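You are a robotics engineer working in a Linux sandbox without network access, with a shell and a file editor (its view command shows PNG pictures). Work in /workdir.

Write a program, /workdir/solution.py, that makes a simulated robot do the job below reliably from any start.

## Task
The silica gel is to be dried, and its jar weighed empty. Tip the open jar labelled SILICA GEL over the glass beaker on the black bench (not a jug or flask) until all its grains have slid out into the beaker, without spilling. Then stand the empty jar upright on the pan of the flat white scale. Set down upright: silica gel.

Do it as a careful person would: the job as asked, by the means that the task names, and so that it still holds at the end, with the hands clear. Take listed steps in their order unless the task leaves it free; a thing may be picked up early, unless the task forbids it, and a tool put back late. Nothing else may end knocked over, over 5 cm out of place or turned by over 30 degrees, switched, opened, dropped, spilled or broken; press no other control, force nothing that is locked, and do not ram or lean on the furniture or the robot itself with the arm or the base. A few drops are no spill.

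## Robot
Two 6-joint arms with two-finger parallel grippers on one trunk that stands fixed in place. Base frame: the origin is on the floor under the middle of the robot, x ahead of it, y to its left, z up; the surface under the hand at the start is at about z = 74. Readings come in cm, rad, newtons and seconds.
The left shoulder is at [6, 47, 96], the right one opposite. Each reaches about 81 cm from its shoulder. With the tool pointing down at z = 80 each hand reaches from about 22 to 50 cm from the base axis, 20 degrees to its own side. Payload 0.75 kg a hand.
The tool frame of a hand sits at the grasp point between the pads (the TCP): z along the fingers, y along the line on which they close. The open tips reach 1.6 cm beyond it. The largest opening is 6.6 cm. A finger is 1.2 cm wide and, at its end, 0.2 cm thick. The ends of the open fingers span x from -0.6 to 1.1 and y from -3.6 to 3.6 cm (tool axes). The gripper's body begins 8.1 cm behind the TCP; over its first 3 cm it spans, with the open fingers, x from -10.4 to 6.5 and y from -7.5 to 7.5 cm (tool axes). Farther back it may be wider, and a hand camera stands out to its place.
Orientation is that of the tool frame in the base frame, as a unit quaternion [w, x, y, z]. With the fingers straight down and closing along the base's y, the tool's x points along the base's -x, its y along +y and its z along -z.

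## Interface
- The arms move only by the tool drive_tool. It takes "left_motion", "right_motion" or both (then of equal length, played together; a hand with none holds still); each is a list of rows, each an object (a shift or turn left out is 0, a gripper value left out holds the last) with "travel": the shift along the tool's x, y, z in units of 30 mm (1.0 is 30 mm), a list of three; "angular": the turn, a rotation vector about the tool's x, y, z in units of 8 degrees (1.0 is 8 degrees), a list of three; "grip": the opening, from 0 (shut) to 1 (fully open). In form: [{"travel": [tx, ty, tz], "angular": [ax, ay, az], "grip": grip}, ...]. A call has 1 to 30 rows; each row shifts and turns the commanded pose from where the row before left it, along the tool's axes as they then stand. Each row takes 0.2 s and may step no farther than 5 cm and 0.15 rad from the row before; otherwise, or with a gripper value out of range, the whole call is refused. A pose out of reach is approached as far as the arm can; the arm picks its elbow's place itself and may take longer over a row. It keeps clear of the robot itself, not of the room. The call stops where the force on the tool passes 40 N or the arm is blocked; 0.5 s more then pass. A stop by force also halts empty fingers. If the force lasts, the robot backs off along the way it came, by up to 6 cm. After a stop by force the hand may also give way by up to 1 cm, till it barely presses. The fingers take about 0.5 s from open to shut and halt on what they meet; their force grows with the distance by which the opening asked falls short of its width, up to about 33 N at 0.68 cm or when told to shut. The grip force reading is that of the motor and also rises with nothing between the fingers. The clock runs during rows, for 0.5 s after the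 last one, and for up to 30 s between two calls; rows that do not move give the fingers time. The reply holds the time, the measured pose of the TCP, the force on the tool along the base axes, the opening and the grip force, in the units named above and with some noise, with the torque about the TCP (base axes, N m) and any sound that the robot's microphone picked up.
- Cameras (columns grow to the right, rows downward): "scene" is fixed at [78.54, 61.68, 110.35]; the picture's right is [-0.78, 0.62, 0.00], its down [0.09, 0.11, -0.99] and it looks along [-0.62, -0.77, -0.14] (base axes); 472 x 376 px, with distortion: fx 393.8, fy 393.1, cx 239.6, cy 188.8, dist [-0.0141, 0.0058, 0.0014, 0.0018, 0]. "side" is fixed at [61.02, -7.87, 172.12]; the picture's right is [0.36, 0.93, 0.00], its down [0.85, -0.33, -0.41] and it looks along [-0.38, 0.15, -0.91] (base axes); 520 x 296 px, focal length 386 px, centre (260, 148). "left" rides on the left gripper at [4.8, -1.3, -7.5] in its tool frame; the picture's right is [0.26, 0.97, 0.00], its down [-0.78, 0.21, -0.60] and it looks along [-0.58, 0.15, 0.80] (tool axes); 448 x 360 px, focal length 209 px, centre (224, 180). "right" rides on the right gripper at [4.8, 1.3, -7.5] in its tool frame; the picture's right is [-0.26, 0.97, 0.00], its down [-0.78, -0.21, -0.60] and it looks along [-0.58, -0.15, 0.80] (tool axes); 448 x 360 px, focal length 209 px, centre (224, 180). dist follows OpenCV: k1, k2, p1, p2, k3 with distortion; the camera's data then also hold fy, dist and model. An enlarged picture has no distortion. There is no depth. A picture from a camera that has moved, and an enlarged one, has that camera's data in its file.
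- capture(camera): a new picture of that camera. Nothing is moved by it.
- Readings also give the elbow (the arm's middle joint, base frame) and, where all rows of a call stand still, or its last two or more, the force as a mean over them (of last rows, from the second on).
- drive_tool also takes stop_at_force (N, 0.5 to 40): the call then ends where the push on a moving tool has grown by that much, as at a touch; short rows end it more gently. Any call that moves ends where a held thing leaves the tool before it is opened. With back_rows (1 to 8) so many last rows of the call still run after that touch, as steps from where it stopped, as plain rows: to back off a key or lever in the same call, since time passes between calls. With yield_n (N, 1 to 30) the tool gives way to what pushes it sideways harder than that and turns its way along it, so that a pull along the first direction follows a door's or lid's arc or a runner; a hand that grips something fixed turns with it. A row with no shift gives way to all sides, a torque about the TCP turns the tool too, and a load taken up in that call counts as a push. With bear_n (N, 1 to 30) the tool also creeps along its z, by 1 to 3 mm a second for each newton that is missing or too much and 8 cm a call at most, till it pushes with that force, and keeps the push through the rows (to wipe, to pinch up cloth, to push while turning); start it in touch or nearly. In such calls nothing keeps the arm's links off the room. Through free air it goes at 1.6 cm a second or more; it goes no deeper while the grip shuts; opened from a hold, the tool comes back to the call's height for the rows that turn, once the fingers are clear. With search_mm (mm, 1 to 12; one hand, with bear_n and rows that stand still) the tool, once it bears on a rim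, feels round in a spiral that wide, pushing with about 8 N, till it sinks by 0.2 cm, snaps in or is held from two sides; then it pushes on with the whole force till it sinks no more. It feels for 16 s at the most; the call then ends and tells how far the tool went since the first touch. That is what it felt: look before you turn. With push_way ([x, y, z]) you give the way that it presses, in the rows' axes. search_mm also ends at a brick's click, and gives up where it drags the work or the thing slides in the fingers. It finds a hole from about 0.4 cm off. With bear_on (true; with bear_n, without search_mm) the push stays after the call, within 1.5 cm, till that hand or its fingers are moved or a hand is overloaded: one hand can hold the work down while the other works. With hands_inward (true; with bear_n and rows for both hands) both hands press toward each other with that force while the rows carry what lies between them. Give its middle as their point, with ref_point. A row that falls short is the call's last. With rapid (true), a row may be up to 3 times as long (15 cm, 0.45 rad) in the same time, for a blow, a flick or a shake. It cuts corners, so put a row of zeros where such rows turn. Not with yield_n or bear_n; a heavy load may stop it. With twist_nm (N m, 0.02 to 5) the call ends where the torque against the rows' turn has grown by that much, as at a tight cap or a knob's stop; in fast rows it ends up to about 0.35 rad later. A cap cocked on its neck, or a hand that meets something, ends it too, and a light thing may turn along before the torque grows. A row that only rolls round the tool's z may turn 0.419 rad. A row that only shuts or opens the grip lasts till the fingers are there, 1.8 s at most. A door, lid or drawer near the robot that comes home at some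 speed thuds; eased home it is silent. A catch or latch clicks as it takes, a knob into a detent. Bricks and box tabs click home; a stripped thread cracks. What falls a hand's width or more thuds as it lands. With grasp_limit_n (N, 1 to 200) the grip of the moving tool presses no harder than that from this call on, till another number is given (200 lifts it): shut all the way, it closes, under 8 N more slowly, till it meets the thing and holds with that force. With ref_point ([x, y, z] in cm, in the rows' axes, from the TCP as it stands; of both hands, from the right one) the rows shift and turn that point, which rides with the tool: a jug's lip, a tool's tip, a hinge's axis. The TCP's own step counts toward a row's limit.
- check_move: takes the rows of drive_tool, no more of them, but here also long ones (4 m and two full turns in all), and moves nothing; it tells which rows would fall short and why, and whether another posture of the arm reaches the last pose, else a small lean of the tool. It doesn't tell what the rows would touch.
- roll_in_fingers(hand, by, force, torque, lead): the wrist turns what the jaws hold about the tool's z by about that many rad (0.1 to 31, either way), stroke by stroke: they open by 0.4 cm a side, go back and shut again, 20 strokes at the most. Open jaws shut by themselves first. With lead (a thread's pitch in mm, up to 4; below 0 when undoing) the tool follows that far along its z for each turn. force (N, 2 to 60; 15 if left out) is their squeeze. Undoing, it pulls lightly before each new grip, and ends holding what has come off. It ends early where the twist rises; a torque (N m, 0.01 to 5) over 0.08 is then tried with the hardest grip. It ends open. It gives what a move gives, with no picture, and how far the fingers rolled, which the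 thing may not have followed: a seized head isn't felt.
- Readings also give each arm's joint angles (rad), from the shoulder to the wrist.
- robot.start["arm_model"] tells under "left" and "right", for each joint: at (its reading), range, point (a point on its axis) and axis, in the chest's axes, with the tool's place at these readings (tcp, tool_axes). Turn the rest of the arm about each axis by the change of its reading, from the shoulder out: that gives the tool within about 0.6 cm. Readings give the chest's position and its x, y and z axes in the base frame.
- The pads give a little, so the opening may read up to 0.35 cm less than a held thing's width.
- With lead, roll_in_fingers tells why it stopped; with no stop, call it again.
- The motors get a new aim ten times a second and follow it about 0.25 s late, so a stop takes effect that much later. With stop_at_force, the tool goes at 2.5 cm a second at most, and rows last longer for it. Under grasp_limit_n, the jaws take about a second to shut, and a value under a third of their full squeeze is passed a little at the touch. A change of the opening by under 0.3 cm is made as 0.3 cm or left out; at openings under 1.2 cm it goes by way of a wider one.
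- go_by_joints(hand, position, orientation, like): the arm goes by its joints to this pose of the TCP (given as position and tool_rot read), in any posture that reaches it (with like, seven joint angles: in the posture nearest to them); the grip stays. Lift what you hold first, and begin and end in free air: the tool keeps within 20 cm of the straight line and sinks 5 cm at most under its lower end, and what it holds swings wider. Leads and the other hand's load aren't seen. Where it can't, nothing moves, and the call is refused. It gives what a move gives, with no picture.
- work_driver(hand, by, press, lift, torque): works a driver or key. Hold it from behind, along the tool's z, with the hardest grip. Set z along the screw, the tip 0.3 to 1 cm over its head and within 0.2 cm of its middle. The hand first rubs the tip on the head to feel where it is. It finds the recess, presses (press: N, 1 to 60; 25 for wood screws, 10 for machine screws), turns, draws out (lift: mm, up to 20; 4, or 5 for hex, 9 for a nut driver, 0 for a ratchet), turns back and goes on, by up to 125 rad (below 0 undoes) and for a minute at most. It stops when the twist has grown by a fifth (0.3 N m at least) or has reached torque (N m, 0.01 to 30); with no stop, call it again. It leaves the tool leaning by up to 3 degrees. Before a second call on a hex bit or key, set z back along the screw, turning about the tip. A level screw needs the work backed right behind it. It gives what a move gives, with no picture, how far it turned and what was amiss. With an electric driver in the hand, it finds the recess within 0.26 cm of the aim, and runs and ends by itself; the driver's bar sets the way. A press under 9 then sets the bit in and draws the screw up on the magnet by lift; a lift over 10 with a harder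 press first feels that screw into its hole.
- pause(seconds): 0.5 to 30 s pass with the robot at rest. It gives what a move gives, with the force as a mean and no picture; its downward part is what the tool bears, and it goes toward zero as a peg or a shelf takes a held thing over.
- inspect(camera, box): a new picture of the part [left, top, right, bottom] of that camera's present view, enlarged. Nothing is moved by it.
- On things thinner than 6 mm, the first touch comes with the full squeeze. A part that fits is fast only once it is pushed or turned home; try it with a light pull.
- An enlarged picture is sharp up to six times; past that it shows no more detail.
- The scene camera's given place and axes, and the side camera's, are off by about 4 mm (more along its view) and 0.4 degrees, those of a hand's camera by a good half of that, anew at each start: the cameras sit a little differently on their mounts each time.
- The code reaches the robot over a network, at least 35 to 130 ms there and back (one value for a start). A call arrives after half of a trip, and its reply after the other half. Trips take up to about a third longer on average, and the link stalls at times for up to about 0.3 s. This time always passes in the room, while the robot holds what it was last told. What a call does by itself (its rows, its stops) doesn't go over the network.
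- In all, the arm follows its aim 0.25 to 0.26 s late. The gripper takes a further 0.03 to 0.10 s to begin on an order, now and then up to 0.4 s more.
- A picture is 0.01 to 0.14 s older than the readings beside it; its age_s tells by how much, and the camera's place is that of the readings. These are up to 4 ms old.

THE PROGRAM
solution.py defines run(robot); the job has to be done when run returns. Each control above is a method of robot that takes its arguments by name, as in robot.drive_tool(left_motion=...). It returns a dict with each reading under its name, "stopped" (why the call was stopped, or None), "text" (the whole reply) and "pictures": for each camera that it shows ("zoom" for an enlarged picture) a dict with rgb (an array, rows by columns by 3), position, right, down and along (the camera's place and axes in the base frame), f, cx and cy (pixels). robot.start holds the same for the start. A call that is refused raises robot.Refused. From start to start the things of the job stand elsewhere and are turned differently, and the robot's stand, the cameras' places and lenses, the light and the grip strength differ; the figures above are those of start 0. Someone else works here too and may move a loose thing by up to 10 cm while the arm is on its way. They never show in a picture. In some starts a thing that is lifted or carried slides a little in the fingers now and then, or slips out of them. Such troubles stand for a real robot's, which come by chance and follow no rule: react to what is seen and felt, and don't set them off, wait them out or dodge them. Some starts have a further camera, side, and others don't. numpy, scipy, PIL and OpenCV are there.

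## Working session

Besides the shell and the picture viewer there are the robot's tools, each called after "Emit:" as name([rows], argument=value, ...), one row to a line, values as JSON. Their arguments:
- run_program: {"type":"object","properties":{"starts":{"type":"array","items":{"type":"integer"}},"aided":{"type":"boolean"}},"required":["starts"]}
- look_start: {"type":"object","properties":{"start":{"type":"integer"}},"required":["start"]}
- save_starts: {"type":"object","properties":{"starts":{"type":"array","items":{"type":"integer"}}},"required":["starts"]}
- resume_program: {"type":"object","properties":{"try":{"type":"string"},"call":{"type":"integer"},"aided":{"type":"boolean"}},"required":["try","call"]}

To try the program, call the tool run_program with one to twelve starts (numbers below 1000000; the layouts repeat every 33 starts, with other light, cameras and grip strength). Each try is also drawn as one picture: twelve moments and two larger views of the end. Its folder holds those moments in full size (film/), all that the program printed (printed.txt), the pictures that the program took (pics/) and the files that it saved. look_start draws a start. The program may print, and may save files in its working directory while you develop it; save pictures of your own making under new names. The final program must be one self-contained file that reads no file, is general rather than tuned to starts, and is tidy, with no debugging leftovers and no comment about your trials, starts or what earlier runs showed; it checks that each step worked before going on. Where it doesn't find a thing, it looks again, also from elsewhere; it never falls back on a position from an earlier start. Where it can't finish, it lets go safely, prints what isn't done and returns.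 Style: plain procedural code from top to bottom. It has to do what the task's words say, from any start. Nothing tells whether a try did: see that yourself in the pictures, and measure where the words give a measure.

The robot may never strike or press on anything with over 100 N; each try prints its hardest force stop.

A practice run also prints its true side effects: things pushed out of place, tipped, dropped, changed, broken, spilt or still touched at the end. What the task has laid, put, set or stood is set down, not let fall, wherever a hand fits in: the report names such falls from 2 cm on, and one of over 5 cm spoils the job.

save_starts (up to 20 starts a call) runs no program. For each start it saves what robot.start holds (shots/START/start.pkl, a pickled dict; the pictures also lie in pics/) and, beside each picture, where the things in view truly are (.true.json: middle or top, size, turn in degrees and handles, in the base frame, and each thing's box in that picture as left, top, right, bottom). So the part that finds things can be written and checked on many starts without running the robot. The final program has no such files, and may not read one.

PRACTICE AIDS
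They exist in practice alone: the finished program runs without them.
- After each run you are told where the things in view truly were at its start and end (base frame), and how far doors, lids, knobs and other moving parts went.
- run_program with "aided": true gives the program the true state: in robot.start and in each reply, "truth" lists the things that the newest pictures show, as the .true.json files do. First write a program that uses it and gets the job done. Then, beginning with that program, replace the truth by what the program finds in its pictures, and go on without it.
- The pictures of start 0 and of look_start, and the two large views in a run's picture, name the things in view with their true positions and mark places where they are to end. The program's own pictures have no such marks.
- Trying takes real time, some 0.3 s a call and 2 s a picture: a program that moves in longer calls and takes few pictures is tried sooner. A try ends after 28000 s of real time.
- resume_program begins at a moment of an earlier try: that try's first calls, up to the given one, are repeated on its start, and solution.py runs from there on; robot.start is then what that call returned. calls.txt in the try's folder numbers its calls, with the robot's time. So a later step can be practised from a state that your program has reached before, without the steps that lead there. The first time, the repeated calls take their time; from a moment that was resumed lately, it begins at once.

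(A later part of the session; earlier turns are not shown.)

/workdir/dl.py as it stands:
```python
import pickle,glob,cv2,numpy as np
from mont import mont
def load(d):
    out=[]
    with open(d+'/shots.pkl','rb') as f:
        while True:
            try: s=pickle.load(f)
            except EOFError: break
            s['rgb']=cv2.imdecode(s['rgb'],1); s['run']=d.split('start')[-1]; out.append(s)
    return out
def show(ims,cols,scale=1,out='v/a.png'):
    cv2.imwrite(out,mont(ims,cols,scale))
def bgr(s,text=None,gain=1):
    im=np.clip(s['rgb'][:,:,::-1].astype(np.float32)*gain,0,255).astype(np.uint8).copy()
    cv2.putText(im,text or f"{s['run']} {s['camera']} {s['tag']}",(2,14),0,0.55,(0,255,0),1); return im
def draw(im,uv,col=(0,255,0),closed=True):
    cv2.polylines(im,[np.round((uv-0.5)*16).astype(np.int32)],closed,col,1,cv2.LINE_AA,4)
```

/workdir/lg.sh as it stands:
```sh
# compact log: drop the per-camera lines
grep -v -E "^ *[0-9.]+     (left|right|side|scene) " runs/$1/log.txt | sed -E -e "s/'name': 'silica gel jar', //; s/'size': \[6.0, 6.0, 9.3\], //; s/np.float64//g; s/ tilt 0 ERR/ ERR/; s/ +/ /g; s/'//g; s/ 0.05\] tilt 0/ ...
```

```bash
cd /workdir && ls runs/014_start23 runs/014_start23/pics | head -40; sh lg.sh 014_start23 170 | head -150
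```

```text
runs/014_start23:
calls.txt
film
film.png
log.txt
pics
printed.txt
room132.npy
room210.npy
room232.npy
room4.npy
shots.pkl
solution.py

runs/014_start23/pics:
000_left.json
000_left.png
000_right.json
000_right.png
000_scene.json
000_scene.png
000_side.json
000_side.png
003_zoom.json
003_zoom.png
004_zoom.json
004_zoom.png
005_zoom.json
005_zoom.png
006_zoom.json
006_zoom.png
007_zoom.json
007_zoom.png
009_zoom.json
009_zoom.png
010_zoom.json
010_zoom.png
011_zoom.json
011_zoom.png
012_zoom.json
 4.4 scale [ 31. -17.] 0.0 0.88 true [30.5, -17.0, 74.9]
 4.4 = jar 4 [47.24 6.68 78.65] ERR [0.54 0.08]
 4.4 = beaker 4 [45.32 17.45 78.75] ERR [ 0.62 -0.05]
 4.4 scale [ 31.5 -17. ] 0.0 0.7 true [30.5, -17.0, 74.9]
 11.5 = jar 3 [47.34 6.8 78.65] ERR [0.64 0.2]
 11.5 = beaker 4 [45.38 17.59 78.75] ERR [0.68 0.09]
 15.9 = jar 3 [47.21 6.73 78.65] ERR [0.51 0.13]
 15.9 = beaker 3 [45.28 17.54 78.75] ERR [0.58 0.04]
 15.9 grip right [26. 0.] 3.92 True offsets [-1.34 0.04 0.03 3.09 -0.38 2.78]
 21.0 way in (6.0, 10.0) [ 0.03 -0.05 0.02] [ 0.94 0.59 1.73 -0.05 -0.29 -0.03] [1.8, 2.5, 5.2]
 21.0 = jar 4 [47.2 6.73 78.65] ERR [0.5 0.13]
 21.0 = beaker 3 [45.27 17.54 78.75] ERR [0.57 0.04]
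 23.4 way in (4.5, 6.5) [ 0.01 -0.11 0.02] [ 0.94 0.7 1.66 -0.04 -0.33 -0.04] [-8.0, -10.1, 5.8]
 23.4 = jar 1 [47.18 6.71 78.65] ERR [0.48 0.11]
 23.4 = beaker 3 [45.26 17.53 78.75] ERR [0.56 0.03]
 27.2 way in (3.3, 1.5) [-0.01 0.09 -0.15] [ 0.94 0.86 1.56 -0.05 -0.4 -0.07] [10.9, 12.8, -9.3]
 29.7 way in (0.0, 0.0) [-0.09 0.15 -0.04] [ 0.94 0.97 1.37 -0.07 -0.31 -0.04] [-9.9, -14.5, 7.3]
 31.2 gap 5.71 {centre: [46.7, 6.6, 78.6], yaw: 148.0, tilt: 0, foot_top_z: [74.0, 83.3]}
 34.6 = held 3 [47.04 6.59 90.16] ERR [0.44 0.09 0.06] tilt 0 in hand [-2.83 -0.02 -1.55] [26.25 0.26]
 34.6 = beaker 3 [45.23 17.55 78.75] ERR [0.53 0.05]
 47.6 tip 0.6 True [ 0.06 -0.13 0.21] [1.11 1.16 0.66 0.03 0.03 1.59] room 1.22
 47.6 = held - [42.08 22.22 90.19] tilt 91 ERR [ 0.58 0.22 -0.11] tilt 91 in hand [-2.83 -0.02 -1.55] [26.25 0.25]
 47.6 LOOSEN held
 47.6 = held 1 [41.68 22.11 90.19] tilt 92 ERR [ 0.18 0.11 -0.11] tilt 91 in hand [-2.61 -0.12 -1.72] [24.29 0.41]
 47.6 = beaker 0 [45.19 17.62 78.75] ERR [0.49 0.12]
 47.6 = beaker 2 [ 50.35 -23.04 78.75] ERR [ 5.65 -40.54]
 59.7 tip 0.6 True [0.05 0.04 0.2 ] [ 0.61 0.38 2.16 -0.06 -0.71 1.69] room 2.55
 59.7 = held - [ 49.72 -17.31 91.69] tilt 92 ERR [ 0.42 0.59 -0.01] tilt 92 in hand [-2.64 -0.12 -1.7 ] [24.28 0.41]
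 61.1 = held 1 [ 49.69 -17.51 90.02] tilt 92 ERR [ 0.49 0.39 -0.08] tilt 92 in hand [-2.72 -0.06 -1.74] [25.68 0.31]
 61.1 = beaker 0 [ 50.38 -23.08 78.75] ERR [ 4.88 -39.68]
 61.1 = beaker 1 [ 47.41 -12.06 78.75] ERR [ 1.91 -28.66]
 61.1 = beaker 3 [45.99 16.81 78.75] ERR [0.49 0.21]
 71.9 tip 0.6 True [-0.15 -0.15 -1.07] [ 1.1 1.14 0.69 -0.03 0.04 1.66] room 2.56
 71.9 = held - [42.66 21.45 90.41] tilt 92 ERR [ 0.16 0.35 -0.09] tilt 91 in hand [-2.72 -0.07 -1.75] [25.68 0.31]
 73.4 = held 2 [43.01 21.4 90.11] tilt 94 ERR [ 0.41 0. -0.19] tilt 92 in hand [-2.74 -0.02 -1.74] [22.17 -0.22]
 73.4 = beaker 0 [46.04 16.81 78.75] ERR [0.54 0.21]
 73.4 = beaker 2 [ 50.49 -23.11 78.75] ERR [ 4.99 -39.71]
 84.8 tip 0.6 True [0.06 0.11 0.27] [ 0.62 0.39 2.16 -0.06 -0.72 1.7 ] room 2.39
 84.8 = held - [ 49.7 -17.39 91.77] tilt 94 ERR [ 0.4 0.21 -0.03] tilt 92 in hand [-2.74 -0.02 -1.74] [22.21 -0.22]
 87.0 = held 1 [ 49.82 -17.35 90.06] tilt 94 ERR [0.42 0.35 0.06] tilt 92 in hand [-2.61 -0.01 -1.78] [23.84 -0.08]
 87.0 = beaker 0 [ 50.49 -23.11 78.75] ERR [ 4.99 -39.51]
 87.0 = beaker 1 [ 46.94 -12.31 78.75] ERR [ 1.44 -28.71]
 87.0 = beaker 0 [ 51.74 -31. 78.75] ERR [ 6.24 -47.4]
 87.0 = beaker 3 [46.06 16.64 78.75] ERR [0.56 0.24]
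 98.2 tip 0.6 True [ 0.1 -0.19 -0.76] [ 1.1 1.12 0.71 -0.04 0.01 1.68] room 2.38
 98.2 = held - [42.89 21.12 90.74] tilt 94 ERR [ 0.49 0.22 -0.06] tilt 94 in hand [-2.6 -0.01 -1.78] [23.84 -0.08]
107.4 tip 0.0 True [-0.12 -0.01 -1.58] [ 0.99 0.99 0.83 -0.05 0.2 -0.06] room 2.38
107.4 = held - [48.79 14.71 91.78] tilt 2 ERR [ 0.39 0.21 -0.22] tilt 3 in hand [-2.6 -0.01 -1.78] [23.84 -0.08]
107.4 = held 3 [48.83 14.9 92.32] tilt 2 ERR [0.43 0.4 0.32] tilt 3 in hand [-2.92 -0.08 -1.91] [26.52 -0.53]
110.6 = held 3 [41.07 19.49 92.09] tilt 4 ERR [0.37 0.49 0.29] tilt 3 in hand [-3.22 -0.1 -2.09] [29. -0.32]
110.6 goal (array([36., 14., 74.]), {pitch: (0.5060725731562903), swerve: (0.0), foot: array([ 3.52, -0.06, 1.64]), merit: 1.7})
116.3 = held 3 [35.8 13.81 82.44] tilt 1 ERR [0.3 0.51 0.14] tilt 2 in hand [-3.34 -0.14 -2.02] [29.41 -0.25]
119.2 = held 3 [36.14 14.1 80.74] tilt 2 ERR [0.34 0.5 0.14] tilt 4 in hand [-3.59 -0.1 -1.94] [30.69 0.35]
121.5 down 0.4 [ 0.05 -0.01 -0.09] [-5.8, -14.6, 7.3] {centre: [35.8, 13.4, 78.9], yaw: 165.0, tilt: 4, foot_top_z: [74.0, 83.8]}
122.5 down -0.2 [0.14 0.18 0.47] [-6.7, -15.2, 9.6] {centre: [35.8, 13.6, 78.8], yaw: 165.0, tilt: 4, foot_top_z: [73.9, 83.7]}
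123.5 down -0.8 [0.25 0.38 1.04] [-6.1, -14.7, 10.1] {centre: [35.9, 13.8, 78.8], yaw: 165.0, tilt: 3, foot_top_z: [73.9, 83.6]}
125.6 open [ 0.03 0.17 -0.06] {centre: [35.7, 13.9, 78.6], yaw: 165.0, tilt: 0, foot_top_z: [74.0, 83.3]}
130.2 left {centre: [35.7, 13.9, 78.6], yaw: 165.0, tilt: 0, foot_top_z: [74.0, 83.3]}
132.6 = jar 3 [35.81 14.31 78.65] ERR [0.11 0.41]
132.6 = beaker 4 [45.84 16.89 78.75] ERR [0.34 0.49]
132.6 scale [ 30.5 -16.5] 0.0 0.66 true [30.5, -17.0, 74.9]
136.5 = jar 3 [35.86 14.21 78.65] ERR [0.16 0.31]
136.5 = beaker 4 [45.81 16.9 78.75] ERR [0.31 0.5]
136.5 grip right [26. 0.] 3.92 True offsets [-1.09 -0.19 -0.22 3.21 0.34 3.85]
141.5 way in (6.0, 10.0) [-0.01 0.04 -0.12] [ 1.14 0.61 1.71 -0.04 -0.29 -0.07] [1.6, 2.6, 4.6]
141.5 = jar 4 [35.85 14.31 78.65] ERR [0.15 0.41]
141.5 = beaker 3 [45.8 16.92 78.75] ERR [0.3 0.52]
144.0 way in (4.5, 6.5) [-0.02 -0.02 -0.04] [ 1.14 0.72 1.63 -0.04 -0.31 -0.07] [-5.2, -12.0, 5.3]
144.0 = jar 1 [35.85 14.3 78.65] ERR [0.15 0.4]
144.0 = beaker 3 [45.81 16.91 78.75] ERR [0.31 0.51]
146.6 way in (3.3, 1.5) [0.04 0.05 0.05] [ 1.14 0.87 1.54 -0.06 -0.39 -0.05] [-5.8, -11.2, 7.1]
149.0 way in (0.0, 0.0) [0.2 0.06 0.19] [ 1.13 0.99 1.33 -0.06 -0.3 -0.07] [-5.7, -15.2, 8.0]
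150.4 gap 5.71 {centre: [35.8, 13.9, 78.7], yaw: 165.0, tilt: 0, foot_top_z: [74.0, 83.3]}
153.4 = held 3 [35.86 14.04 88.2 ] tilt 1 ERR [0.26 0.54 0.1 ] tilt 2 in hand [-3.14 0. -1.56] [28.67 0.34]
153.4 = beaker 3 [45.8 16.91 78.75] ERR [0.3 0.51]
166.6 tip 0.61 True [ 0.03 -0.08 -0.12] [ 1.1 1.15 0.66 -0.03 0.03 1.65] room 1.43
166.6 = held - [42.89 21.79 89.87] tilt 90 ERR [ 0.59 -0.01 -0.53] tilt 92 in hand [-3.14 0. -1.56] [28.67 0.34]
166.6 = held 2 [42.58 21.74 90.04] tilt 93 ERR [ 0.28 -0.06 -0.36] tilt 92 in hand [-2.89 0.01 -1.52] [22.88 -0.14]
166.6 = beaker 0 [45.84 16.96 78.75] ERR [0.34 0.56]
166.6 = beaker 2 [ 50.09 -22.75 78.75] ERR [ 4.59 -39.15]
178.0 tip 0.61 True [-0.22 -0.03 -1.09] [ 0.63 0.41 2.17 -0.05 -0.73 1.74] room 2.5
178.0 = held - [ 49.07 -17.2 90.43] tilt 96 ERR [-0.03 0.1 -0.17] tilt 96 in hand [-2.89 0.01 -1.52] [22.91 -0.14]
179.7 = held 1 [ 49.35 -17.25 89.83] tilt 94 ERR [ 0.15 0.15 -0.17] tilt 95 in hand [-2.96 0. -1.52] [25. -0.3]
179.7 = beaker 1 [ 50. -22.92 78.75] ERR [ 1.2 -35.72]
184.3 tip 0.72 True [-0.05 0.06 0.09] [ 0.6 0.46 2.17 -0.05 -0.88 2.04] room 1.22
184.3 = held - [ 50.01 -18.2 89.97] tilt 112 ERR [ 0.21 0.1 -0.23] tilt 112 in hand [-2.97 0. -1.52] [25. -0.3]
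184.3 = held 1 [ 50.04 -18.23 89.92] tilt 112 ERR [ 0.24 0.07 -0.28] tilt 112 in hand [-3.02 -0.03 -1.51] [25.24 -0.47]
188.4 tip 0.84 True [ 0.05 -0.13 -0.06] [ 0.57 0.5 2.19 -0.05 -1.02 2.37] room 1.58
188.4 = held - [ 50.62 -19.79 90.16] tilt 130 ERR [ 0.12 0.01 -0.34] tilt 131 in hand [-3.02 -0.03 -1.51] [25.24 -0.47]
188.4 = held 1 [ 50.61 -19.71 90.29] tilt 131 ERR [ 0.11 0.09 -0.21] tilt 131 in hand [-2.89 -0.01 -1.46] [24.54 -0.65]
193.5 tip 1.0 True [ 0.09 -0.08 0.11] [ 0.53 0.56 2.23 -0.05 -1.24 2.85] room 1.04
193.5 = held - [ 50.79 -22.01 90.78] tilt 154 ERR [ 0.19 0.19 -0.22] tilt 154 in hand [-2.89 -0.01 -1.46] [24.54 -0.65]
193.5 = held 0 [ 50.79 -22.01 90.78] tilt 154 ERR [ 0.19 0.19 -0.22] tilt 154 in hand [-2.89 -0.01 -1.46] [24.54 -0.65]
196.2 tip 1.0 True [-0.07 -0.1 0.08] [ 0.53 0.55 2.23 -0.05 -1.24 2.86] room 1.04
196.2 = held - [ 50.63 -22.03 90.75] tilt 154 ERR [0.13 0.17 0.05] tilt 156 in hand [-2.89 -0.01 -1.46] [24.54 -0.65]
207.4 tip 0.0 True [ 0.07 -0.04 0.48] [ 0.45 0.21 2.21 -0.05 -0.43 -0.07] room 2.29
207.4 = held - [ 51.56 -26.01 93.82] tilt 1 ERR [ 0.06 0.19 -0.28] tilt 2 in hand [-2.89 -0.01 -1.46] [24.54 -0.65]
207.4 = held 3 [ 51.55 -25.98 94.12] tilt 2 ERR [0.05 0.22 0.02] tilt 2 in hand [-2.95 0.01 -1.48] [21.44 0.05]
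210.4 = held 3 [ 48.75 -20.9 94.09] tilt 3 ERR [ 0.05 0.3 -0.01] tilt 2 in hand [-2.92 0.01 -1.45] [20.41 -0.24]
210.4 scale [ 30.5 -16.5] 0.0 0.58 true [30.5, -17.0, 74.9]
210.4 goal (array([ 32.3, -16.5, 75.8]), {pitch: (0.40863249901946735), swerve: (0.2617993877991494), foot: array([4.3 , 0.05, 1.23]), merit: (1.2591057257347327)})
216.8 = held 3 [ 32.25 -16.31 84.49] tilt 3 ERR [ 0.05 0.29 -0.01] tilt 2 in hand [-2.79 0.01 -1.46] [20.01 -0.26]
218.8 = held 3 [ 32.34 -16.34 82.41] tilt 2 ERR [0.14 0.36 0.01] tilt 2 in hand [-2.66 0. -1.43] [20.38 0.54]
221.2 down 0.4 [ 0.09 -0.22 -0.1 ] [-4.1, -5.2, 9.3] {centre: [32.3, -16.7, 80.8], yaw: 168.0, tilt: 3, foot_top_z: [76.0, 85.7]}
222.1 down -0.2 [ 0.16 -0.04 0.18] [-4.2, -5.3, 11.5] {centre: [32.4, -16.6, 80.5], yaw: 168.0, tilt: 2, foot_top_z: [75.7, 85.3]}
223.1 down -0.8 [0.28 0.2 0.78] [-5.5, -6.2, 16.4] {centre: [32.5, -16.4, 80.5], yaw: 168.0, tilt: 1, foot_top_z: [75.7, 85.2]}
225.4 open [ 0.23 0.16 -0.01] {centre: [32.5, -16.3, 80.4], yaw: 168.0, tilt: 0, foot_top_z: [75.8, 85.1]}
229.8 left {centre: [32.5, -16.3, 80.4], yaw: 168.0, tilt: 0, foot_top_z: [75.8, 85.1]}
232.8 = jar 3 [ 32.57 -15.83 80.45] ERR [0.07 0.47]
232.8 = beaker 2 [ 50.18 -22.78 78.75] ERR [ 1.38 -35.58]
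232.8 scale [ 30.5 -16.5] 0.0 0.64 true [30.5, -17.0, 74.9]
232.8 offsets [ 3.4 -2.65 -0.23 -4.63 1.16 5.17 -0.91 -0.21 -0.18 3.1 -0.1 2.94]
```

```bash
cd /workdir && cat t.py; ls shots | tr '\n' ' '; cat lsstarts.py; grep -n "beaker" runs/014_start23/log.txt | sed -n 28,60p | cut -c1-140
```

```text
from dl import *
import importlib.util,sys,itertools
sp=importlib.util.spec_from_file_location('sol','solution.py'); M=importlib.util.module_from_spec(sp); sp.loader.exec_module(M)
for d in sorted(glob.glob('runs/014_*')):
    S=load(d)
    for tag in ('bench','over'):
        G=[list(g) for t,g in itertools.groupby([s for s in S if s['tag']==tag],key=lambda s:s['t'])]
        out=[]
        for g in (G[:1]+G[-2:] if tag=='bench' else G[-1:]):
            tr=np.array(g[0]['truth']['bench scale']['centre'][:2])
            if tag=='bench' and g is G[0]: g=g[2:]
            for hide in ('','side'):
                m,yaw,fit,_=M.find_scale([s for s in g if s['camera']!=hide])
                out.append('%.1f/%.0f/%.2f'%(np.linalg.norm(m-tr),np.degrees(yaw),fit))
            out.append('|')
        print(d[-2:] if tag=='bench' else '',*out,end='' if tag=='bench' else '\n')
0 1 10 11 12 13 14 15 15001 155005 16 17 18 19 2 20 21 22 23 24 25 25002 26 265006 27 28 29 3 30 31 32 33 34 35 35003 36 37 375007 38 39 4 45004 485008 5 5000 595009 6 605010 7 715011 8 825012 9 935013 945014 955015 965016 975017 985018 995019 import pickle, json, glob, sys, os
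for i in sorted(int(d) for d in os.listdir('shots')):
    s=pickle.load(open(f'shots/{i}/start.pkl','rb'))
    th={}
    for f in glob.glob(f'shots/{i}/pics/*.true.json'):
        for t in json.load(open(f))['things']: th[t['name']]=t
    print(i, list(s['pictures']), 'L',s['left_position'],'R',s['right_position'], 'chest', s['chest position'], 'scene', s['pictures']['scene']['position'], s['pictures']['scene']['rgb'].shape, s['pictures']['left']['rgb'].shape, s['pictures']['left']['f'])
    for n,t in th.items():
        if 'tare' in n: continue
        print('     ',n,t.get('centre',t.get('top')),t.get('size'),t.get('yaw'))
72: 47.6     side beaker nothing 0.45 2.74 1.34
73: 47.6     scene beaker nothing 0.4 2.5 0.73
74: 47.6     right beaker nothing 0.35 2.53 1.18
75: 47.6     left beaker nothing 0.34 2.5 0.67
76: 47.6   = beaker 0 [45.19 17.62 78.75] tilt 0 ERR [0.49 0.12 0.05] tilt 0
77: 47.6     side beaker nothing 0.41 16.0 1.34
78: 47.6     scene beaker nothing 0.37 16.0 0.73
79: 47.6     right beaker nothing 0.35 16.0 1.18
80: 47.6     left beaker nothing 0.5 16.0 0.67
81: 47.6     side beaker nothing 0.39 16.0 1.34
82: 47.6     scene beaker nothing 0.46 16.0 0.74
83: 47.6     right beaker nothing 0.31 16.0 1.18
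84: 47.6     left beaker nothing 0.49 16.0 0.64
85: 47.6     side beaker nothing 0.43 16.0 1.36
86: 47.6     side beaker nothing 0.41 8.19 1.4
87: 47.6     left beaker fit 0.69 surprise 6.54 [ 46.95 -20.18  85.51]
88: 47.6     scene beaker fit 0.67 surprise 21.54 [ 51.24 -26.84  81.61]
89: 47.6   = beaker 2 [ 50.35 -23.04  78.75] tilt 0 ERR [  5.65 -40.54   0.05] tilt 0
97: 61.1     side beaker nothing 0.27 2.89 1.39
98: 61.1     scene beaker nothing 0.29 3.15 0.81
99: 61.1     right beaker nothing 0.38 2.94 1.2
100: 61.1     left beaker nothing 0.45 2.78 0.85
101: 61.1   = beaker 0 [ 50.38 -23.08  78.75] tilt 0 ERR [  4.88 -39.68   0.05] tilt 0
102: 61.1     side beaker nothing 0.46 16.0 1.39
103: 61.1     side beaker nothing 0.2 8.18 1.35
104: 61.1     right beaker nothing 0.22 8.25 1.43
105: 61.1     left beaker nothing 0.4 8.21 0.65
106: 61.1     scene beaker fit 0.58 surprise 7.67 [46.88 -6.14 86.74]
107: 61.1   = beaker 1 [ 47.41 -12.06  78.75] tilt 0 ERR [  1.91 -28.66   0.05] tilt 0
108: 61.1     right beaker nothing 0.38 16.0 1.2
109: 61.1     left beaker nothing 0.5 16.0 0.85
110: 61.1     side beaker nothing 0.44 16.0 1.34
111: 61.1     scene beaker fit 0.83 surprise 1.15 [46.19 15.08 82.36]
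```

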